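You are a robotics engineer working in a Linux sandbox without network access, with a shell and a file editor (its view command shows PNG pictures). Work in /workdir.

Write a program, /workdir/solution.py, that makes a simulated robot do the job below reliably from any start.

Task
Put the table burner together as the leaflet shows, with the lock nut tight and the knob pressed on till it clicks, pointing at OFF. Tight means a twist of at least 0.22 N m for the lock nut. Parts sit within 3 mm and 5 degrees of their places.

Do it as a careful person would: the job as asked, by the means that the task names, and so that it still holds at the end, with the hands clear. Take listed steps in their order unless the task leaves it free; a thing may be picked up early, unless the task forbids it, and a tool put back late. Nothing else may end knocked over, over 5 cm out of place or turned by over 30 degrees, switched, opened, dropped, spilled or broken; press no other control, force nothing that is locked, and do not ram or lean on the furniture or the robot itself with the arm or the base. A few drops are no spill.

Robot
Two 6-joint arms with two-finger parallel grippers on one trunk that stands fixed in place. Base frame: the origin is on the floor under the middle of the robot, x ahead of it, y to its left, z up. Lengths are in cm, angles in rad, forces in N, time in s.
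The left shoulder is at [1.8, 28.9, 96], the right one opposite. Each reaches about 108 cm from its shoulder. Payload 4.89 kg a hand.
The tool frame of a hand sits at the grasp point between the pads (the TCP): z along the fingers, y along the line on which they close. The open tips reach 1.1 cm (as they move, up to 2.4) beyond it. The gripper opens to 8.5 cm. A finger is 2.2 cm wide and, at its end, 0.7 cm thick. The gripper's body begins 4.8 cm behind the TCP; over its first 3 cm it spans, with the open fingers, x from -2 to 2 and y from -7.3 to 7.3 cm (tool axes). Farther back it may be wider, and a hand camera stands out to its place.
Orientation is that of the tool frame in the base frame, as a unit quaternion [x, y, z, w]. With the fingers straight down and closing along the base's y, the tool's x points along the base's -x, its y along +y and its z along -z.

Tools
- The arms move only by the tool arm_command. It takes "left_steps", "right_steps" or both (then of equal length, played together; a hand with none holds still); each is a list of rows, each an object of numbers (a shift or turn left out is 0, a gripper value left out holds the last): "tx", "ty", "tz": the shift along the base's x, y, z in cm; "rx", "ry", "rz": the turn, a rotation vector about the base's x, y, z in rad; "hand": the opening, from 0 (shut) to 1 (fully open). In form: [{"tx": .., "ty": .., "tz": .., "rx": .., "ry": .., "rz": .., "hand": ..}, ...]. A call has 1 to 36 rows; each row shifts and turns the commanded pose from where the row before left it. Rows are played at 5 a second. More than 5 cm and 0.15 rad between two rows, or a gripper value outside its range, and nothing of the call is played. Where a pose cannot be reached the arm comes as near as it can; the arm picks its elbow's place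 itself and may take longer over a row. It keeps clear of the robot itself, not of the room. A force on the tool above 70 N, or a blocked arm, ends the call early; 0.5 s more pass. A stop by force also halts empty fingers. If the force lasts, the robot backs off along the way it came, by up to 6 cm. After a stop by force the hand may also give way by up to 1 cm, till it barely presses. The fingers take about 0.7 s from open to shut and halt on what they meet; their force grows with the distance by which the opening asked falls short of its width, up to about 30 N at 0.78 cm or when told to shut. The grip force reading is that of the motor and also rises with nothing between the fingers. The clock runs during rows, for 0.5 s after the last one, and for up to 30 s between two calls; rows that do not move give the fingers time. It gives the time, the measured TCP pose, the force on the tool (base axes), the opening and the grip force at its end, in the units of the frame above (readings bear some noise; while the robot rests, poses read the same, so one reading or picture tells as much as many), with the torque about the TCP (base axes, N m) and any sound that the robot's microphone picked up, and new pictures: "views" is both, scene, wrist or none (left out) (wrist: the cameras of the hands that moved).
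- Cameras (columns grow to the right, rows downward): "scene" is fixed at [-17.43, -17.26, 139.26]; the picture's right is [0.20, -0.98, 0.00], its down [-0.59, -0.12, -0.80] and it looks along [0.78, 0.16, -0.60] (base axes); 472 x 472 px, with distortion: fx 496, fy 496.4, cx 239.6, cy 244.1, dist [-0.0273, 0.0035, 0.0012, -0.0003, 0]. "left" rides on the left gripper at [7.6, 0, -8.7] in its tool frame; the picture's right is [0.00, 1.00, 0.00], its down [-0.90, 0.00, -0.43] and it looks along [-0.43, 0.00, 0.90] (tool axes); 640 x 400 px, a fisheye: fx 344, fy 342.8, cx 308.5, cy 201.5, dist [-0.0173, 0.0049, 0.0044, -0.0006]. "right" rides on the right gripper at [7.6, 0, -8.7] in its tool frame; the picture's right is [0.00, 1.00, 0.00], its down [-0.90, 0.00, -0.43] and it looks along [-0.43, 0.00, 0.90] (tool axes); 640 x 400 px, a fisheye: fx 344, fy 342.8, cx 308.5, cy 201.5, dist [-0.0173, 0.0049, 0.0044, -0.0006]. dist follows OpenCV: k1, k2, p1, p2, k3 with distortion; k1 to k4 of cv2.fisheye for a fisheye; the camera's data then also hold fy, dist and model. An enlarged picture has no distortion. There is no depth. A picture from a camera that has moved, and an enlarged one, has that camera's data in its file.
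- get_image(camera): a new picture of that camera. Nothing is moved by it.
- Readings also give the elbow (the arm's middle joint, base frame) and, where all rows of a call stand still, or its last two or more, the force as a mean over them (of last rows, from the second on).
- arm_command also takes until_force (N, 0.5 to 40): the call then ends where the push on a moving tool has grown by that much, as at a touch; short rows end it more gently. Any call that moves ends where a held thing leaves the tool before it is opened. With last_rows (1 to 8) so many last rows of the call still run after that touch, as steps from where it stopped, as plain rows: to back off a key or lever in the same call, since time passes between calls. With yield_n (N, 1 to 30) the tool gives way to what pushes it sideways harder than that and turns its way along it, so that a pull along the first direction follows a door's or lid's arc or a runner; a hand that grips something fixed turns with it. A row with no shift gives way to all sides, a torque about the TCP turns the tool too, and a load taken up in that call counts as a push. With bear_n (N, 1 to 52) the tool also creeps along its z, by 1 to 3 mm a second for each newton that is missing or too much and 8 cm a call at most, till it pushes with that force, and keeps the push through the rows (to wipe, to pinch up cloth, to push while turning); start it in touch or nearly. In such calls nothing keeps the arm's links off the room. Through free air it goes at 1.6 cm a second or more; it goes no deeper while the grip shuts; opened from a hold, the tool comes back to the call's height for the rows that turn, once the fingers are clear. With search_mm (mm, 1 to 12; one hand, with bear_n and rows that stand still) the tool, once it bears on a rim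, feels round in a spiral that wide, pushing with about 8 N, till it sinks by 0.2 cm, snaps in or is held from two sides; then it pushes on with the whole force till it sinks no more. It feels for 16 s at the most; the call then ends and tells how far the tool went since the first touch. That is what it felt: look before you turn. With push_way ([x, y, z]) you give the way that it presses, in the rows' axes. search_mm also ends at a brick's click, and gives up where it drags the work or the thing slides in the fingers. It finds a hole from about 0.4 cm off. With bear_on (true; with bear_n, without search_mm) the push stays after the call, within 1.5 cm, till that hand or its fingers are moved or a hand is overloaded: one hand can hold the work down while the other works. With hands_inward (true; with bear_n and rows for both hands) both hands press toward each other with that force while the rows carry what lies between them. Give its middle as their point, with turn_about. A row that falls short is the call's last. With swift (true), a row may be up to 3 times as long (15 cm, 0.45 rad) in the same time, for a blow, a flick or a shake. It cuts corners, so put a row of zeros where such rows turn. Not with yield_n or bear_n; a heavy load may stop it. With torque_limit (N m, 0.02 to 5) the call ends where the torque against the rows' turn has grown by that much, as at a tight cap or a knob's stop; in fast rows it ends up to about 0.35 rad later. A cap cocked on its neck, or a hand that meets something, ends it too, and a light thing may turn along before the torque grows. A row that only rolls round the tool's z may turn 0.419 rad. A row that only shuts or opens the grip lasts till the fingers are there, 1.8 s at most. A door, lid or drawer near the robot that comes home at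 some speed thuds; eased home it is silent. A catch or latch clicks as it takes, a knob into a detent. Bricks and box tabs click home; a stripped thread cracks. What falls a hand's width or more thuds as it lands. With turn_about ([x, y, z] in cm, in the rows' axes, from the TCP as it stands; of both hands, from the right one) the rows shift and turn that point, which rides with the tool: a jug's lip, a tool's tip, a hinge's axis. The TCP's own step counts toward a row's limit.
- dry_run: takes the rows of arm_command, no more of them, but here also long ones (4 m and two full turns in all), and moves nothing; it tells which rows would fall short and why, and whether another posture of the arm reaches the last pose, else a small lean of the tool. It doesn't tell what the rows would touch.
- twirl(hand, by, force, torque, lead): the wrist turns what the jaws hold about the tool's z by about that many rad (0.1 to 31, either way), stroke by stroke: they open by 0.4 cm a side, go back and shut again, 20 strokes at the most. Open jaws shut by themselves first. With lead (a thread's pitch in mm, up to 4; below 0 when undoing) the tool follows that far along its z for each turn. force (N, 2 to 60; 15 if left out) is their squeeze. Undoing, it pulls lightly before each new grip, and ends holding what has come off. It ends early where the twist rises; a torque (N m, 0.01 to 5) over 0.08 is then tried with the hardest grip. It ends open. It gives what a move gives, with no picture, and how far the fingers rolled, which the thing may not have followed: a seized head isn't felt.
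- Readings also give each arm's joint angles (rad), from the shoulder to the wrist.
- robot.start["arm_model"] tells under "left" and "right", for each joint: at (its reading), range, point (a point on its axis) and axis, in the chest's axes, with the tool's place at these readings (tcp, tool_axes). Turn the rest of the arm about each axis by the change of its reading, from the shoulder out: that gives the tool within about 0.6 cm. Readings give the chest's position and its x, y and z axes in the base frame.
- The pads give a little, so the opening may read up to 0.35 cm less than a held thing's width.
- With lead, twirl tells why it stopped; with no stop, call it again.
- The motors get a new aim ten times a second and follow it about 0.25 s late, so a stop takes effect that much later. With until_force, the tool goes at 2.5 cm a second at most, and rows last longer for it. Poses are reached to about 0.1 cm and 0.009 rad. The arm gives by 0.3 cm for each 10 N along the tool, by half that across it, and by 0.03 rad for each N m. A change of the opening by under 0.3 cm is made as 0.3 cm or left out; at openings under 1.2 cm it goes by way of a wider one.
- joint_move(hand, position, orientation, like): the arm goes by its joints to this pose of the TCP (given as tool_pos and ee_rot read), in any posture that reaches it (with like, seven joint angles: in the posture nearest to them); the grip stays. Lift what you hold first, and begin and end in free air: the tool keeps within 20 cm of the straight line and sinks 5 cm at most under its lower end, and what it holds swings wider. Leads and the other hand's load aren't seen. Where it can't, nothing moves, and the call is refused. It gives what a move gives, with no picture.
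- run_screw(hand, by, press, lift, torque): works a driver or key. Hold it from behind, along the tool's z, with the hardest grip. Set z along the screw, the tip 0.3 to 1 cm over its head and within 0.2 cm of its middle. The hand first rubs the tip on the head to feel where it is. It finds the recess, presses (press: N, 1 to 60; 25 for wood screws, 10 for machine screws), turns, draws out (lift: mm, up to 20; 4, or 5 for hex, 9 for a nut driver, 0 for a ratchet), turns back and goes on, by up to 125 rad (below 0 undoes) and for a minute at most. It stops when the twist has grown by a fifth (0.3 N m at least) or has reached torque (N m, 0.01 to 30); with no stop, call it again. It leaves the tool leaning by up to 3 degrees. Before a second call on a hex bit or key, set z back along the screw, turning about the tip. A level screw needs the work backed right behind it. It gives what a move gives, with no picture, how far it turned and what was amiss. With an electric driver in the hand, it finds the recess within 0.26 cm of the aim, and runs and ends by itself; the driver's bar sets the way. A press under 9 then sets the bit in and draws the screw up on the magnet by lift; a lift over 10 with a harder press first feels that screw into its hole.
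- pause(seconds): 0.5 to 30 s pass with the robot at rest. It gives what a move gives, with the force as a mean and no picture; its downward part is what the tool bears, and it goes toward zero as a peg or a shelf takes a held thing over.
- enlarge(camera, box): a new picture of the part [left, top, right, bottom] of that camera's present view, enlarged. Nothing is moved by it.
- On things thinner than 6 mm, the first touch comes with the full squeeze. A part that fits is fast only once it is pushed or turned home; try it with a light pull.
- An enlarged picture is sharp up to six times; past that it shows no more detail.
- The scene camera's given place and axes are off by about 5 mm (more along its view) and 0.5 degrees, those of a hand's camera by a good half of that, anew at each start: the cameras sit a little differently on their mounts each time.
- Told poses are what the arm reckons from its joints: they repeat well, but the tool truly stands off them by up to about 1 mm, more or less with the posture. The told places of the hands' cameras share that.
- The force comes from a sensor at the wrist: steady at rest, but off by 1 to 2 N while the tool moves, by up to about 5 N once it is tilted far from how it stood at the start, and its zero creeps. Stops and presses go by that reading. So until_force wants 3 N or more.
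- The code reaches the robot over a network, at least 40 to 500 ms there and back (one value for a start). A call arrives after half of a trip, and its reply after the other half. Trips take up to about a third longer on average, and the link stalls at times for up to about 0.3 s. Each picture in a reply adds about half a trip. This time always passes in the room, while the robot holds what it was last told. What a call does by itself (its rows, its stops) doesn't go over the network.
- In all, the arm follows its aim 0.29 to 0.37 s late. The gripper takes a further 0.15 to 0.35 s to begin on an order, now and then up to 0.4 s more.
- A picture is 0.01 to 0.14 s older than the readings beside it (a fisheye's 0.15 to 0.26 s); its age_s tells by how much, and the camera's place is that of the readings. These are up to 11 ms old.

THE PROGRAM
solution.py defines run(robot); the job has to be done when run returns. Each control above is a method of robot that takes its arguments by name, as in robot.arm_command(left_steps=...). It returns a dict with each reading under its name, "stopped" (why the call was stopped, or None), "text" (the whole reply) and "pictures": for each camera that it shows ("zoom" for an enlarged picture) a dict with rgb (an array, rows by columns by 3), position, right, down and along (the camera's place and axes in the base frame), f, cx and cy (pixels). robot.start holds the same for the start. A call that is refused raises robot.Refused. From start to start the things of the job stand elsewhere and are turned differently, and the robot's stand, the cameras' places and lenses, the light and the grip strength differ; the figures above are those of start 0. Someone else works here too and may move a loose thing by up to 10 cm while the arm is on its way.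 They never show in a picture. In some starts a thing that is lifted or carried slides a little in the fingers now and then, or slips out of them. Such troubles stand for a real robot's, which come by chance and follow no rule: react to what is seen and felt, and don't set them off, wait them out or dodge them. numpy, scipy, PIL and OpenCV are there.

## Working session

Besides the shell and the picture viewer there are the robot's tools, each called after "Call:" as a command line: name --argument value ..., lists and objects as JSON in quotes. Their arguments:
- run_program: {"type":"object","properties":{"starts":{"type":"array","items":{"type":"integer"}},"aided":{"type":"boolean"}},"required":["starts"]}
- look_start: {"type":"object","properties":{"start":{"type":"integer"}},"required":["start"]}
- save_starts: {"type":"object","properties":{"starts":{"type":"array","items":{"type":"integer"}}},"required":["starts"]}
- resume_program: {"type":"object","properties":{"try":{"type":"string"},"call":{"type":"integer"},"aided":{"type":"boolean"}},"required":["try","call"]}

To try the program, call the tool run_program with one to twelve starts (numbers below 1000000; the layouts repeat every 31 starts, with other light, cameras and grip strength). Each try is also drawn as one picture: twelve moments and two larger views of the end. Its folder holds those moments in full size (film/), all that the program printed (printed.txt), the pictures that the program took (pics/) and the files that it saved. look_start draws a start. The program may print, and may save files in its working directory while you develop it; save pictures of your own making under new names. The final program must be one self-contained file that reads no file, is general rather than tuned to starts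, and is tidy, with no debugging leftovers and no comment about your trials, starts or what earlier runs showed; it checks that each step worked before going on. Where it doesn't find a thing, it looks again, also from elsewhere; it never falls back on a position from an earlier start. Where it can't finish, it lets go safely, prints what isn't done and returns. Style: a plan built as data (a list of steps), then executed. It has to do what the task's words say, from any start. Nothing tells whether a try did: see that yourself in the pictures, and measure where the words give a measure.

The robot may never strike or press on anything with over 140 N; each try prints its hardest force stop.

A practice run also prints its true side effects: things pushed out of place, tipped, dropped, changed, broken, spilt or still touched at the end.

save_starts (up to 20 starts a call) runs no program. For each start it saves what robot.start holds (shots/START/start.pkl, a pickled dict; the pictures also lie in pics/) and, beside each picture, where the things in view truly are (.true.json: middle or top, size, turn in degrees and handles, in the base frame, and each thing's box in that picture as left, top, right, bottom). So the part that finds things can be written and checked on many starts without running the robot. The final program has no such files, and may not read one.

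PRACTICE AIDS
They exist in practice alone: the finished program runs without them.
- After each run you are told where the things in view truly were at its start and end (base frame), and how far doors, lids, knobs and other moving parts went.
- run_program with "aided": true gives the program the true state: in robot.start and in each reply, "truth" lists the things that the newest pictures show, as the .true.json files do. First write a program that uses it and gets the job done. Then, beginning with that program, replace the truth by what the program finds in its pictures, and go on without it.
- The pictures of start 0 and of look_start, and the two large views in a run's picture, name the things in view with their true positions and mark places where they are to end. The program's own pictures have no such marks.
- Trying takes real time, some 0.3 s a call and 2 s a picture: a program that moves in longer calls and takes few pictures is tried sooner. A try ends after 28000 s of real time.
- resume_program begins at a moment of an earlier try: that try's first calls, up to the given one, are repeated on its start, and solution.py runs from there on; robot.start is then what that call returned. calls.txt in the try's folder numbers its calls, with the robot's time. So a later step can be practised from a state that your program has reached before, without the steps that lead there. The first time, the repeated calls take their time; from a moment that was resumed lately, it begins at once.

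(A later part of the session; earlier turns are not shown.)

```bash
cd /workdir && cat src/b_vision.py
```

```text
# ---------------------------------------------------------------------------------------------
# Seeing: shapes are laid over the edges and colours of a picture
# ---------------------------------------------------------------------------------------------

PITCH = 0.4


def camera_pose(picture):
    pose = np.eye(4)
    axes = np.c_[picture["right"], picture["down"], picture["along"]]
    pose[:3, :3] = Rotation.from_matrix(axes).as_matrix()
    pose[:3, 3] = picture["position"]
    return pose


class Lens:
    def __init__(self, picture):
        self.focal = np.array([picture["f"], picture.get("fy", picture["f"])])
        self.centre = np.array([picture["cx"], picture["cy"]])
        self.fisheye = picture["dist"] if picture.get("model") == "fisheye" else None
        self.size = np.array(picture["rgb"].shape[1::-1])

    def project(self, points):
        if self.fisheye is None:
            return points[..., :2] / np.maximum(points[..., 2:], 0.1) * self.focal + self.centre
        radius = np.hypot(points[..., 0], points[..., 1]) + 1e-9
        angle = np.arctan2(radius, points[..., 2])
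        bent = angle * np.polyval(np.r_[self.fisheye[::-1], 1.0], angle ** 2)
        return points[..., :2] * (bent / radius)[..., None] * self.focal + self.centre


class View:
    """A picture of the hand camera, with the hand as it stood."""
    WAYS = 8

    def __init__(self, picture, mount, hand):
        self.lens, self.told, self.hand = Lens(picture), camera_pose(picture), hand
        self.camera = self.told @ mount
        self.image = cv2.GaussianBlur(picture["rgb"].astype(np.float32), (0, 0), 0.8)
        sample = self.image[::4, ::4].reshape(-1, 3)
        self.white = np.median(sample[sample[:, 2] >= np.percentile(sample[:, 2], 75)], axis=0)
        self.maps = {}

    def project(self, points):
        return self.lens.project(apply(inverse(self.camera), points))

    def scale(self, point):
        """Pixels to a cm at this point."""
        return self.lens.focal[0] / np.linalg.norm(point - place(self.camera))

    def inside(self, pixels):
        return np.all((pixels > 3) & (pixels < self.lens.size - 4), axis=-1)

    def cells(self, pixels):
        cell = np.clip(np.round(pixels), 0, self.lens.size - 1).astype(int)
        return cell[..., 1], cell[..., 0]

    def sees(self, points, things):
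        """Which of the points are in the picture and hidden neither by the things nor by the hand."""
        rays = place(self.camera) - points
        length = np.linalg.norm(rays, axis=1, keepdims=True)
        steps = np.r_[np.arange(0.08, 3, 0.08), np.arange(3, 14, 0.2)]
        near = points[:, None] + np.minimum(steps, length)[..., None] * (rays / length)[:, None]
        free = self.inside(self.project(points))
        for thing in things:
            free &= thing.distance(near).min(1) > -0.03
        far = place(self.camera) - np.minimum(np.arange(3, 18, 0.2), length)[..., None] * (rays / length)[:, None]
        return free & ~self.hand.shape.hides(apply(inverse(self.hand.pose), far)).any(1)

    def coloured(self, colour):
        """Where the picture has this colour, as judged against its white."""
        if colour not in self.maps:
            tone = np.log(self.image / self.white + 0.05)
            warm, red = tone[..., 0] - tone[..., 2], tone[..., 0] - tone[..., 1]
            light = np.exp(tone[..., 1])
            self.maps[colour] = {
                "blue": lambda: warm < -0.4,
                "brass": lambda: ((warm > 0.45) & (red < 0.36 * warm) & (light > 0.25))
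                | ((self.image[..., 1] > 238) & (light > 1.1)),
                "orange": lambda: (warm > 0.45) & (red > 0.36 * warm) & (red < 0.85 * warm),
                "wood": lambda: (warm > 0.25) & (warm < 0.95) & (red > 0.2 * warm) & (red < 0.6 * warm),
                "grey": lambda: (np.abs(warm + 0.08) < 0.25) & (light > 0.35),
                "black": lambda: (light < 0.68) & (np.abs(warm + 0.1) < 0.42),
            }[colour]()
        return self.maps[colour]

    def has_colour(self, colour, points):
        pixels = self.project(points)
        return self.coloured(colour)[self.cells(pixels)] & self.inside(pixels)

    def edge_maps(self, tolerance):
        """For each of WAYS directions, how strong an edge lies within about `tolerance` pixels."""
        if "edges" not in self.maps:
            dx, dy = (cv2.Sobel(self.image, cv2.CV_32F, *order) / 8 for order in ((1, 0), (0, 1)))
            cos, sin = (dx * dx - dy * dy).mean(2), (2 * dx * dy).mean(2)
            size = np.hypot(cos, sin) ** 0.5 / (self.image.mean(2) + 25)
            normal = np.arctan2(sin, cos) / 2
            column, row = np.meshgrid(*(np.arange(n, dtype=np.float32) for n in self.lens.size))
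            crest = np.ones(size.shape, bool)
            for side in (-1, 1):
                crest &= size >= cv2.remap(size, column + side * np.cos(normal), row + side * np.sin(normal),
                                           cv2.INTER_LINEAR)
            strength = edge_strength(size) * crest
            self.maps["edges"] = [strength * np.cos(normal - np.pi * way / self.WAYS) ** 16
                                  for way in range(self.WAYS)]
        reach = max(1, round(tolerance))
        if reach not in self.maps:
            disc = cv2.getStructuringElement(cv2.MORPH_ELLIPSE, (2 * reach + 1,) * 2)
            self.maps[reach] = np.array([cv2.GaussianBlur(cv2.dilate(way.astype(np.float32), disc), (0, 0), reach * 0.7)
                                         for way in self.maps["edges"]])
        return self.maps[reach]

    def edge_score(self, poses, edges, tolerance):
        """How well the edges fit the picture at each of the poses."""
        relative = inverse(self.camera) @ poses
        pixels = self.lens.project(apply(relative, edges[:, :3]))
        ahead = self.lens.project(apply(relative, edges[:, :3] + 0.05 * edges[:, 3:])) - pixels
        way = np.round(np.arctan2(-ahead[..., 0], ahead[..., 1]) / np.pi * self.WAYS).astype(int) % self.WAYS
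        return (self.edge_maps(tolerance)[(way,) + self.cells(pixels)] * self.inside(pixels)).mean(-1)

    def crossings(self, pixels, normals, reach):
        """Offsets and strengths of the edges met along each normal."""
        offsets = np.arange(-reach - 1, reach + 1.01, 0.5)
        profile = 0
        for aside in (-1.5, 0, 1.5):
            at = pixels[:, None] + offsets[:, None] * normals[:, None] + aside * (normals[:, None, ::-1] * (1, -1))
            at = at.astype(np.float32)
            profile = profile + cv2.remap(self.image, at[..., 0], at[..., 1], cv2.INTER_LINEAR,
                                          borderMode=cv2.BORDER_REPLICATE) / 3
        slope = np.sqrt(np.square(profile[:, 2:] - profile[:, :-2]).mean(2))
        before, here, after = slope[:, :-2], slope[:, 1:-1], slope[:, 2:]
        peak = (here > before) & (here >= after)
        fine = 0.25 * (before - after) / np.minimum(before - 2 * here + after, -1e-6) * peak
        return offsets[2:-2] + fine, peak * edge_strength(here / (profile[:, 2:-2].mean(2) + 25))


class Change:
    """What differs between two views from the same place."""

    def __init__(self, before, after):
        self.before, self.after = before, after
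        image = before.image * np.median(after.image / (before.image + 1e-3), axis=(0, 1))
        self.low, self.high = (spread(image, np.ones((3, 3))) for spread in (cv2.erode, cv2.dilate))

    def at(self, points):
        """Whether the picture has changed in the direction of each point."""
        pixels, cells = self.after.project(points), self.before.cells(self.before.project(points))
        value = self.after.image[self.after.cells(pixels)]
        excess = np.maximum(self.low[cells] - value, value - self.high[cells]).max(-1)
        return (excess > 6 + 0.12 * value.mean(-1)) & self.after.inside(pixels)

    def places(self, ground, radius):
        """The points of the ground around which most has changed within this radius, the clearest first."""
        share = cv2.blur(self.at(ground + (0, 0, 0.5)).astype(np.float32), (int(1.8 * radius / PITCH),) * 2)
        while share.max() > 0.06:
            point = ground[np.unravel_index(share.argmax(), share.shape)]
            share[np.linalg.norm((ground - point)[..., :2], axis=-1) < 2.5 + radius] = 0
            yield point


def edge_strength(contrast):
    return np.clip((contrast - 0.012) / 0.035, 0, 1)


def visible_edges(view, thing, others):
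    edges = thing.shape.edges
    return edges[view.sees(apply(thing.pose, edges[:, :3]), [thing] + list(others))]


def colour_share(view, thing, others=()):
    """The share of the thing's visible bulk that has its colour."""
    points = apply(thing.pose, thing.shape.core)
    points = points[view.sees(points, others)]
    if len(points) < 3:
        return 0.0
    return float(view.has_colour(thing.shape.colour, points).mean())


def refine(views, thing, spread, others=(), frame=None, start=None, widths=(4, 2, 1.2, 0.8), mount_spread=None):
    """Fits the thing's pose, and if asked the camera's mount, to the edges in the views.

    `spread` is how far the pose may differ from the thing's, along and about the axes of `frame`
    (its own, if left out). Returns the fitted thing and the change of the mount.
    """
    frame = thing.pose if frame is None else frame
    prior = np.r_[spread, np.zeros(6) if mount_spread is None else mount_spread]
    free = np.flatnonzero(prior)
    stiffness = np.diag(prior[free] ** -2.0)
    state = np.r_[np.zeros(6) if start is None else start, np.zeros(6)]
    shown = [visible_edges(view, replace(thing, pose=varied(thing.pose, frame, state[:6])), others) for view in views]
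    sights = [(view, edges) for view, edges in zip(views, shown) if len(edges)]
    if sum(map(len, shown)) < 12:
        return replace(thing, match=0.0), np.eye(4)

    def pixels(values, ahead=0.0):
        pose = varied(thing.pose, frame, values[:6])
        return [view.lens.project(apply(inverse(view.camera @ twist(values[6:])) @ pose,
                                        edges[:, :3] + ahead * edges[:, 3:])) for view, edges in sights]

    for width in widths:
        now = pixels(state)
        normals = [(b - a)[:, ::-1] * (1, -1) for a, b in zip(now, pixels(state, 0.02))]
        normals = [n / (np.linalg.norm(n, axis=1, keepdims=True) + 1e-12) for n in normals]
        found = [view.crossings(p, n, int(3 * width) + 1) for (view, _), p, n in zip(sights, now, normals)]
        offset, strength = (np.vstack(part) for part in zip(*found))
        slopes = np.array([((np.vstack(pixels(state + 1e-3 * np.eye(12)[i])) - np.vstack(now))
                            * np.vstack(normals)).sum(1) / 1e-3 for i in free]).T
        step = np.zeros(len(free))
        for _ in range(8):
            pull = strength * np.exp(-0.5 * ((offset - (slopes @ step)[:, None]) / width) ** 2)
            total = pull.sum(1)
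            aim, weight = (pull * offset).sum(1) / (total + 1e-9), total / (total + 0.2) / (2 + width)
            step = np.linalg.solve(slopes.T @ (slopes * weight[:, None]) + stiffness,
                                   slopes.T @ (weight * aim) - stiffness @ state[free])
        state[free] += step
    close = np.sqrt(strength) * np.exp(-0.5 * ((offset - (slopes @ step)[:, None]) / 1.3) ** 2)
    return Thing(thing.shape, varied(thing.pose, frame, state[:6]), float(close.max(1).mean())), twist(state[6:])


def track(view, thing, spread, others=(), frame=None):
    """Finds the thing near its pose: tries many poses within the spread and refines the best."""
    spread, frame = np.array(spread, float), thing.pose if frame is None else frame
    edges = visible_edges(view, thing, others)
    if len(edges) < 12:
        return replace(thing, match=0.0)
    edges = edges[::max(1, len(edges) // 120)]
    random = np.random.default_rng(0)
    sway = max(spread[:3].max(), np.radians(spread[3:].max()) * thing.shape.radius)
    tolerance = np.clip(view.scale(thing.middle()) * sway / 12, 1, 7)
    trials = random.normal(size=(3000, 6)) * spread * random.uniform(0.2, 1.2, (3000, 1))
    starts = [np.zeros(6)]
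    score = view.edge_score(varied(thing.pose, frame, trials), edges, tolerance)
    for _ in range(4):
        best = trials[score.argmax()]
        nearby = best + random.normal(size=(300, 6)) * spread / 6
        starts.append(nearby[view.edge_score(varied(thing.pose, frame, nearby), edges, tolerance).argmax()])
        score[np.linalg.norm((trials - best) / np.maximum(spread, 1e-9), axis=1) < 0.6] = 0
    widths = (1.5 * tolerance + 1, tolerance / 2 + 1, 1.5, 1.0)
    fits = [refine([view], thing, spread, others, frame, start, widths)[0] for start in starts]
    best = max(fits, key=lambda fit: fit.match)
    start = untwist(inverse(frame) @ best.pose @ inverse(thing.pose) @ frame)
    return refine([view], thing, spread, others, frame, start, (1.2, 0.8))[0]


def standing(shape, height, view, headings=(0.0,)):
    """Upright poses at this height all over the work area near the camera, one batch for each heading."""
    pitch = 0.3 if shape.symmetric else 0.6
    spots = np.stack(np.meshgrid(np.arange(15, 99, pitch), np.arange(-30, 22, pitch), height), -1).reshape(-1, 3)
    spots = spots[(np.linalg.norm(spots - place(view.camera), axis=1) < 50) & view.inside(view.project(spots))]
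    for angle in headings:
        poses = np.tile(turn("z", angle), (len(spots), 1, 1))
        poses[:, :3, 3] = spots
        yield poses


def relief(things, table, centre, cells):
    """A grid of points around the centre that lie on top of the table and of the things."""
    steps, rises = np.arange(-cells, cells + 1) * PITCH, np.arange(0, 14, 0.1)
    grid = np.stack(np.meshgrid(centre[0] + steps, centre[1] + steps, table, indexing="ij"), -1)[:, :, 0]
    ground = grid.copy()
    for thing in things:
        near = np.linalg.norm((grid - thing.middle())[..., :2], axis=-1) < 1.7 * thing.shape.radius
        solid = thing.distance(grid[near][:, None] + rises[:, None] * (0, 0, 1)) < 0.02
        ground[near, 2] = np.maximum(ground[near, 2], table + (solid * rises).max(1, initial=0))
    return ground


def fallen(shape, things, table, centre, reach):
    """Poses in which the shape can have come to rest near the centre, on the table or on the things."""
    cells, border = int(reach / PITCH), int(shape.radius / PITCH) + 3
    ground = relief(things, table, centre, cells + border)
    windows = np.lib.stride_tricks.sliding_window_view(ground[..., 2].astype(np.float32), (2 * cells + 1,) * 2)
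    spots = ground[border:-border, border:-border] * (1, 1, 0)
    rolls, nods = (range(0, 360, 10), [0]) if shape.symmetric else (range(0, 360, 15), range(-90, 91, 15))
    tilts = np.array([[turn("y", nod) @ turn("x", roll) @ shift(*-shape.middle) for nod in nods] for roll in rolls])
    for angle in range(0, 180 if shape.symmetric else 360, 12):
        turns = turn("z", angle) @ tilts
        levels = np.empty(turns.shape[:2] + spots.shape[:2], np.float32)
        for index in np.ndindex(turns.shape[:2]):
            skin = apply(turns[index], shape.skin).astype(np.float32)
            row, column = np.round(skin[:, :2] / PITCH).astype(int).T + border
            levels[index] = (windows[row, column] - skin[:, 2, None, None]).max(0)
        stable = levels <= minimum_filter(levels, (3, 3, 1, 1), mode=("wrap", "nearest", "nearest", "nearest")) + 0.1
        for index in zip(*np.nonzero(stable.any((2, 3)))):
            poses = np.tile(turns[index], (stable[index].sum(), 1, 1))
            poses[:, :3, 3] += spots[stable[index]] + levels[index][stable[index]][:, None] * (0, 0, 1)
            yield poses


def search(view, shape, batches, spread, others=(), count=3, least=0.3, sign=None):
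    """The poses that fit the view best, out of batches that each share one orientation.

    `sign` tells at which points there is a sign of the thing, by default its colour;
    poses with less than the `least` share of that are passed over.
    """
    sign = sign or partial(view.has_colour, shape.colour)
    found, scores, tolerance = [], [], None
    for poses in batches:
        poses = poses[sign(apply(poses, shape.core[::4])).mean(1) >= 0.6 * least]
        share = sign(apply(poses, shape.core)).mean(1)
        poses, share = poses[share >= least], share[share >= least]
        if len(poses):
            tolerance = tolerance or view.scale(place(poses[len(poses) // 2])) * spread[0] / 2.5
            edges = exposed_edges(shape, poses[0], view.camera[:3, 2])
            found.append(poses)
            scores.append(view.edge_score(poses, edges, tolerance) * (0.7 + 0.3 * share))
    if not found:
        return []
    best = np.argsort(-np.concatenate(scores))[:6000]
    poses, scores, things = np.vstack(found)[best], np.concatenate(scores)[best], []
    corners = apply(poses, [(0, 0, -1), (0, 0, 3)] if shape.symmetric else shape.core[[6, 7]])
    if shape is not BODY:
        scores *= view.sees(apply(poses, [shape.middle])[:, 0], ())
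    while len(things) < count and scores.max() > 0.15:
        best = scores.argmax()
        scores[np.linalg.norm(corners - corners[best], axis=-1).max(1) < 1.2] = 0
        thing = refine([view], Thing(shape, poses[best]), spread, others, widths=(2 * tolerance, tolerance, 1.0))[0]
        seen = len(visible_edges(view, thing, others)) / len(shape.edges)
        trust = (0.7 + 0.3 * sign(apply(thing.pose, shape.core)).mean()) * min(1.0, seen / 0.4)
        things.append(replace(thing, match=thing.match * trust))
    return sorted(things, key=lambda thing: -thing.match)


def exposed_edges(shape, pose, sight):
    """Some fifty samples of the edges that the shape does not hide from this line of sight."""
    edges = shape.edges[::max(1, len(shape.edges) // 90)]
    rays = edges[:, None, :3] - np.arange(0.1, 2.5, 0.15)[:, None] * (sight @ pose[:3, :3])
    return edges[shape.distance(rays).min(1) > -0.03]


def calibrate(views, body):
    """The body and the change of the camera's mount that agree with all the views."""
    fits = [track(view, body, (0.8, 0.8, 0.8, 1.0, 1.0, 1.5)) for view in views]
    pairs = [(view, fit) for view, fit in zip(views, fits) if fit.match > 0.5]
    if len(pairs) < 4:
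        return replace(body, match=0.0), np.eye(4)

    def misfit(values):
        pose, mount = body.pose @ twist(values[:6]), twist(values[6:])
        gaps = [apply(view.camera @ mount @ inverse(view.camera) @ fit.pose, body.shape.core)
                - apply(pose, body.shape.core) for view, fit in pairs]
        return np.r_[np.ravel(gaps), 0.02 * values]

    values = least_squares(misfit, np.zeros(12), loss="soft_l1", f_scale=0.1).x
    mount = twist(values[6:])
    for view in views:
        view.camera = view.camera @ mount
    body, rest = refine(views, replace(body, pose=body.pose @ twist(values[:6])), (0.5, 0.5, 0.5, 0.3, 0.3, 1.0),
                        widths=(3, 1.5, 1.0, 0.8), mount_spread=(0.3, 0.3, 0.3, 0.5, 0.5, 0.5))
    return body, mount @ rest


def marked(view, knob):
    """The knob, turned so that its y axis runs along its white mark."""
    along = np.linspace(0.3, 1.1, 17)

    def light(poses, across):
        x, y = np.meshgrid(across, along)
        points = np.c_[x.ravel(), y.ravel(), np.full(x.size, knob.shape.height)]
        at = view.project(apply(poses, points)).astype(np.float32).reshape(-1, len(across), 2)
        values = cv2.remap(view.image.mean(2), at[..., 0], at[..., 1], cv2.INTER_LINEAR)
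        return values.reshape(poses.shape[:-2] + x.shape)

    poses = np.array([knob.pose @ turn("z", angle) for angle in range(0, 360, 2)])
    values = light(poses, (-0.25, 0.0, 0.25))
    stripe = np.median(values[..., 1] - np.maximum(values[..., 0], values[..., 2]), axis=1)
    if stripe.max() < 8:
        return replace(knob, match=0.0)
    pose, across = poses[stripe.argmax()], np.linspace(-0.25, 0.25, 51)
    values = light(pose, across)
    low, high = np.median(values, axis=1, keepdims=True), values.max(1, keepdims=True)
    weights = np.clip((values - low) / (high - low + 1e-6) - 0.3, 0, 0.4) + 1e-9
    slope = np.polyfit(along, weights @ across / weights.sum(1), 1)[0]
    return replace(knob, pose=pose @ turn("z", -np.degrees(np.arctan(slope))))
```

```bash
cd /workdir && cat src/d_plan.py src/e_bench.py
```

```text
# ---------------------------------------------------------------------------------------------
# The plan
# ---------------------------------------------------------------------------------------------

@dataclass(frozen=True, eq=False)
class Grip:
    """A way to hold a part: the tool's pose on it and the part's width there.

    `fits` tells whether the part can be put on so, `cost` how much less this grip is liked than the best,
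    and `spare` how much wider the fingers are as they come down.
    """
    tool: np.ndarray
    width: float
    fits: bool = True
    cost: float = 0.0
    spare: float = 1.4

    @property
    def opening(self):
        return self.width + self.spare


def pinch(at, width, pitch, past):
    """The tool pose that closes along the y axis of `at`, leans about it and has the fingertips `past` its origin."""
    return at @ turn("y", -pitch) @ DOWN @ shift(z=past - fingertip(width))


def fetching_grips(shape, at, width, band):
    """Grips of all kinds on a `band` of the part's surface, with which it can be fetched and laid down anew."""
    grips = []
    for pitch, overlap, aside, spare in product(range(-144, 145, 18), (1.2, 0.8, 0.5), (0, -0.7, 0.7), (1.4, 0.6)):
        tool = pinch(at, width, pitch, overlap - band / 2 * abs(np.cos(np.radians(pitch)))) @ shift(aside)
        hand = apply(tool, Gripper(width + spare).skin)
        drawbacks = [drawback for lie, drawback in shape.lies
                     if lean(lie @ tool @ DOWN) < 56 and apply(lie, hand)[:, 2].min() > 0.05]
        if drawbacks and shape.distance(hand).min() > 0.1:
            cost = 24 + min(drawbacks) - 5 * overlap + 3 * abs(aside) - 4 * spare
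            grips.append(Grip(tool, width, False, cost, spare))
    return grips


def round_grips(part, width, tips, band, aside=0.0, angles=range(0, 360, 15)):
    """Grips across a round part or, `aside` from its axis, on its wall, with the fingertips `tips` above its foot.

    `band` is the span of heights at which it has this width.
    """
    grips = []
    for y in sorted({aside, -aside}):
        plain = Grip(pinch(shift(0, y, tips), width, 0, 0), width)
        kinds = [plain, replace(plain, cost=5.0, spare=0.5)]
        kinds += fetching_grips(SHAPES[part], shift(0, y, np.mean(band)), width, np.ptp(band))
        for angle in range(0, 360, 15):
            about = turn("z", angle)
            for grip in kinds:
                if grip.fits and angle not in angles:
                    grip = replace(grip, fits=False, cost=grip.cost + 10)
                grips.append(replace(grip, tool=about @ grip.tool))
    return sorted(grips, key=lambda grip: grip.cost)


def support_grips():
    """Grips on the corner of a standing support, on the leg of one that lies flat, and to fetch it."""
    grips = []
    for pitch in range(-34, 43, 4):
        height = 4.75 + 1.2 * np.cos(np.radians(pitch)) + 1.1 * abs(np.sin(np.radians(pitch)))
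        grips.append(Grip(pinch(shift(0.4, 0, height), 1.21, pitch, 1.2), 1.21, cost=5.0 * (pitch < 14)))
    for side in (1, -1):
        face = turn("x", -90 * side)
        leg = face @ turn("z", -90 * side)
        grips.append(Grip(pinch(shift(0, 0.86 * side, 3.47) @ leg, 2.0, -55, 0.8), 2.0))
        for at, width in [(shift(z=3.5) @ leg, 2.0), (shift(z=1.5) @ leg, 2.0), (shift(3.6, 0, 6.75) @ face, 1.4)]:
            for angle in (0, 180):
                grips += fetching_grips(SUPPORT, at @ turn("z", angle), width, 1.2)
    return sorted(grips, key=lambda grip: grip.cost)


@dataclass(frozen=True, eq=False)
class Step:
    """A part, its seat on the body and its grips.

    `depth` is the way from its first touch to the seat, `short` how far above the seat it may be let go,
    `play` how much the fingers can open there, and `finish` how it is made fast.
    """
    part: str
    seat: np.ndarray
    grips: list
    depth: float
    short: float = 0.3
    play: float = 1.0
    finish: str = ""

    @property
    def shape(self):
        return SHAPES[self.part]


def round_step(part, seat, hold, **details):
    return Step(part, seat, round_grips(part, **hold), **details)


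SUPPORT_GRIPS = support_grips()
PLAN = [
    round_step("drip dish", shift(z=0.0), dict(width=0.3, tips=0.55, band=(0.6, 1.4), aside=8.15), depth=3.6),
    round_step("burner base", shift(z=0.8), dict(width=0.55, tips=0.7, band=(0.5, 2.0), aside=5.13), depth=2.8),
    round_step("lock nut", shift(z=1.3), dict(width=3.17, tips=0.35, band=(0.1, 1.1)),
               depth=2.3, short=1.15, finish="screw"),
    round_step("small flame crown", shift(z=2.5), dict(width=3.81, tips=0.8, band=(0.4, 2.0)), depth=1.1),
    round_step("small enamel disc", shift(z=3.88), dict(width=4.2, tips=0.6, band=(0.6, 1.3)), depth=0.62),
    round_step("large flame crown", shift(z=2.1), dict(width=2.11, tips=1.1, band=(0.7, 2.1), aside=4.5),
               depth=0.7, play=0.2),
    round_step("enamel ring", shift(z=3.6), dict(width=2.88, tips=0.8, band=(0.6, 1.3), aside=4.25),
               depth=0.6, short=0.5, play=0.2),
    round_step("gas knob", Body.SPINDLE @ shift(z=0.22),
               dict(width=3.23, tips=0.9, band=(0.6, 2.1), angles=(0, 90, 270)), depth=1.2, short=0.6, finish="click"),
] + [Step("pan support", socket @ shift(0.06), SUPPORT_GRIPS, depth=1.8, short=0.6) for socket in Body.SOCKETS]


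# ---------------------------------------------------------------------------------------------
# Knowing what is where
# ---------------------------------------------------------------------------------------------

TABLE_GUESS = 74.0
LOOKOUTS = [shift(x, y, z) @ turn("z", angle) @ DOWN for x, y, z, angle in [
    (52, -6, 104, 0), (30, -7, 103, 0), (72, -6, 101, 0), (70, -20, 102, 25), (42, -18, 102, 60), (62, 4, 104, -50)]]
OVERVIEW = shift(54, -6, 112) @ DOWN
CALIBRATION = [(0, 25), (100, 5), (50, -15), (-50, -15), (-100, 5)]
GOOD = 0.62


def around(thing, margin):
    """Points that take in the thing with a margin."""
    points = apply(thing.pose, thing.shape.edges[::3, :3])
    return np.vstack([points + step for step in np.vstack([np.eye(3), -np.eye(3)]) * margin])


class Bench:
    """The body, the parts on it, around it and in the hand, and the ways to look for them."""

    def __init__(self, arm):
        self.arm = arm
        self.body = None
        self.done = []
        self.loose = []
        self.hold = None
        self.earlier = None

    @property
    def table(self):
        return self.body.pose[2, 3] - Body.HEIGHT if self.body else TABLE_GUESS

    def seated(self, step):
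        return Thing(step.shape, self.body.pose @ step.seat)

    def held(self):
        return replace(self.hold, pose=self.arm.pose @ self.hold.pose)

    def things(self):
        return [self.body, *map(self.seated, self.done), *self.loose] if self.body else []

    def known(self, shape):
        return [thing for thing in self.loose if thing.shape is shape]

    def room(self, points, extra=()):
        """How far each point stays from all known things and the extra ones, up to 4 cm."""
        distances = [thing.distance(points) for thing in [*self.things(), *extra]]
        return np.min(distances + [np.full(points.shape[:-1], 4.0)], axis=0)

    def clear(self, tool, width, margin, over=()):
        """The tool pose, raised just as far as it takes for the hand and its load to be clear of everything."""
        lowest = self.table + (2.5 if self.hold else 5.0)
        for _ in range(40):
            points = outline(tool, width)
            if self.hold:
                points = np.vstack([points, apply(tool, self.hold.skin())])
            missing = max(margin - self.room(points, over).min(), lowest - points[:, 2].min())
            if missing < 0:
                break
            tool = drawn_in(shift(z=max(missing, 0.3)) @ tool)
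        return tool

    def travel(self, goal, width=None, margin=2.5, over=()):
        """Goes to the goal, at each point of the way only as high as it takes to pass over everything."""
        start, stride = self.arm.pose, 2.5 if self.hold else 4.5
        count = int(max(apart(start, goal) / stride, abs(yaw(goal) - yaw(start)) / 7.5)) + 2
        way = [drawn_in(between(start, goal, share)) for share in np.linspace(0, 1, count)]
        opening = max(self.arm.width, width or 0.0)
        rises = maximum_filter([self.clear(pose, opening, margin, over)[2, 3] - pose[2, 3] for pose in way], 3)
        heights = rises + [pose[2, 3] for pose in way]
        heights = np.minimum(np.maximum.accumulate(heights), np.maximum.accumulate(heights[::-1])[::-1])
        path = [drawn_in(raised(pose, height)) for pose, height in zip(way, heights)]
        self.arm.move(*path, goal, stride=stride * 1.08, width=None if self.hold else width)

    def vantage(self, point, distance, angle=0.0, pitch=0.0):
        """A pose from which to look at the point, keeping the hand away from the leaflet's side."""
        pose = self.arm.aimed_at(point, distance, angle, pitch)
        return shift(y=min(0.0, self.body.pose[1, 3] + 12 - pose[1, 3])) @ pose

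    def examine(self, thing, spread, frame=None):
        """The thing as an enlarged picture shows it near its supposed pose."""
        view = self.arm.look(around(thing, 1.0 + spread[0]))
        seen = track(view, thing, spread, self.things(), frame)
        return marked(view, seen) if thing.shape is KNOB and lean(seen.pose) < 40 else seen

    # --- the body ---

    def before_body(self):
        """The things that can hide the body."""
        return [*map(self.seated, self.done), *([self.held()] if self.hold else [])]

    def find_body(self):
        for lookout in LOOKOUTS:
            self.travel(lookout, OPEN)
            view = self.arm.look()
            poses = standing(BODY, self.table + Body.HEIGHT, view, range(-30, 31, 5))
            for guess in search(view, BODY, poses, (0.5, 0.5, 0 if self.body else 0.4, 0, 0, 4), self.before_body()):
                if guess.match > 0.35:
                    return guess, view
        raise Failure("the burner body is not to be seen")

    def calibrate(self):
        """Finds the body and, from several views of it, how the camera sits on the hand."""
        guess, view = self.find_body()
        views = [view]
        for angle, pitch in CALIBRATION:
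            self.arm.move(self.arm.aimed_at(place(guess.pose), 28, angle, pitch))
            views.append(self.arm.look(around(guess, 0.5)))
        body, change = calibrate(views, guess)
        if body.match < GOOD:
            raise Trouble("the views of the burner body do not agree")
        self.body, self.arm.mount = body, self.arm.mount @ change

    def body_stays(self):
        """Tells whether the body is seen where it was; if not, finds out where it is now."""
        seen = track(self.arm.look(), self.body, (0.2, 0.2, 0, 0, 0, 0.7), self.before_body())
        in_sight = seen.match > GOOD
        if not in_sight:
            guess, _ = self.find_body()
            turned = turn("z", heading(guess.pose) - heading(self.body.pose)) @ self.body.pose
            guess = replace(guess, pose=moved_to(turned, place(guess.pose)))
            seen = track(self.arm.look(around(guess, 1.0)), guess, (0.5, 0.5, 0, 0, 0, 2), self.before_body())
        change = inverse(self.body.pose) @ seen.pose
        if seen.match > GOOD and (apart(change, np.eye(4)) > 0.15 or abs(heading(change)) > 0.4):
            self.body = seen
            return False
        return in_sight

    # --- the loose things ---

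    def spot_standing(self, shape, view):
        """The thing, if the view shows it standing on the table; glare may have taken the colour from a part."""
        if shape.symmetric:
            spread, headings, count, least_colour = (0.5, 0.5, 0.1, 0, 0, 0), [0], 8, 0.0
        else:
            spread, headings, count, least_colour = (0.5, 0.5, 0.1, 0, 0, 4), range(-45, 46, 5), 3, 0.3
        poses = standing(shape, self.table, view, headings)
        guesses = search(view, shape, poses, spread, self.things(), count, least_colour)
        free = [guess for guess in guesses if self.room(apply(guess.pose, shape.core)).min() > 0]
        for guess in [guess for guess in free if guess.match > 0.4][:7]:
            seen = self.examine(guess, spread)
            if seen.match > GOOD + 0.05:
                return seen
        return None

    def spot_fallen(self, shape, centre, change):
        """The part, if it lies in any way near the centre, where the picture has changed, and two views agree."""
        reach, spread = 3.0 + shape.radius / 2, (0.6, 0.6, 0.6, 8, 8, 0 if shape.symmetric else 8)
        region = centre + circle(min(reach + shape.radius, 10.5), 1.0)[:, :3]
        views = []
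        for angle in (-25, 55):
            self.travel(self.vantage(centre, 28, angle), OPEN)
            views.append(self.arm.look(region))
        for view in views:
            poses = fallen(shape, self.things(), self.table, centre, reach)
            guesses = search(view, shape, poses, spread, self.things(), 12, 0.4, change.at)
            sightings = [refine(views, guess, spread, self.things(), widths=(12, 7, 4, 2, 1))[0] for guess in guesses]
            note("fallen", [(s.middle().round(1).tolist(), round(lean(s.pose)), round(s.match, 2)) for s in sightings])
            sightings = [seen for seen in sightings if seen.match > GOOD - 0.1 and self.may_lie(seen)]
            if sightings:
                return max(sightings, key=lambda seen: seen.match)
        return None

    def may_lie(self, thing):
        """Whether the thing is neither sunk into something nor afloat."""
        points = thing.skin()
        return abs(min(self.room(points).min(), points[:, 2].min() - self.table)) < 0.6

    def take_stock(self):
        """Finds the parts that are still to be put on, from as many lookouts as it takes."""
        self.loose = []
        wanted = [step.shape for step in PLAN if step not in self.done and step.shape is not SUPPORT] + [BLOCK]
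        for lookout in LOOKOUTS[1:] + LOOKOUTS[:1]:
            missing = [shape for shape in wanted if not self.known(shape)]
            if missing:
                self.travel(lookout, OPEN)
                view = self.arm.look()
                for shape in sorted(missing, key=lambda shape: -shape.radius):
                    self.loose += filter(None, [self.spot_standing(shape, view)])
        for block in self.known(BLOCK):
            self.travel(self.vantage(block.middle(), 30, 0, 10), OPEN)
            view = self.arm.look(around(block, 6.0))
            for slot in Block.SLOTS:
                seen = track(view, Thing(SUPPORT, block.pose @ slot), (0.2, 0.2, 0.1, 1, 1, 1.5), [block])
                if seen.match > 0.5 and colour_share(view, seen, [block]) > 0.6:
                    self.loose.append(seen)

    def overview(self):
        self.travel(OVERVIEW, OPEN)
        return self.arm.look()

    def look_near(self, step, point):
        """Looks for a round part that stands on the table, either way up, around the point where it was last."""
        if point is None:
            return None
        self.travel(self.vantage(np.r_[point[:2], self.table + 3], 33), OPEN)
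        seen = self.spot_standing(step.shape, self.arm.look())
        if seen:
            over = Thing(seen.shape, seen.pose @ shift(z=seen.shape.height) @ turn("x", 180))
            over = self.examine(over, (0.3, 0.3, 0.1, 0, 0, 0))
            note("flip", seen.match, over.match)
            return over if over.match > seen.match + 0.04 else seen
        return None

    def look_for_changes(self, step, _point):
        """Looks for the part wherever the overview differs from the one taken before the step."""
        change = Change(self.earlier, self.overview())
        ground = relief(self.things(), self.table, place(self.body.pose), 110)
        for centre in islice(change.places(ground, step.shape.radius), 4):
            note("change at", centre)
            seen = self.spot_fallen(step.shape, centre, change)
            if seen:
                return seen
        return None

    def look_everywhere(self, step, _point):
        """Takes stock anew, and gives the step's part if none of its kind is missing."""
        self.travel(LOOKOUTS[0], OPEN)
        self.body_stays()
        self.take_stock()
        wanted = sum(other.shape is step.shape and other not in self.done for other in PLAN)
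        return self.known(step.shape)[0] if len(self.known(step.shape)) >= wanted else None
```

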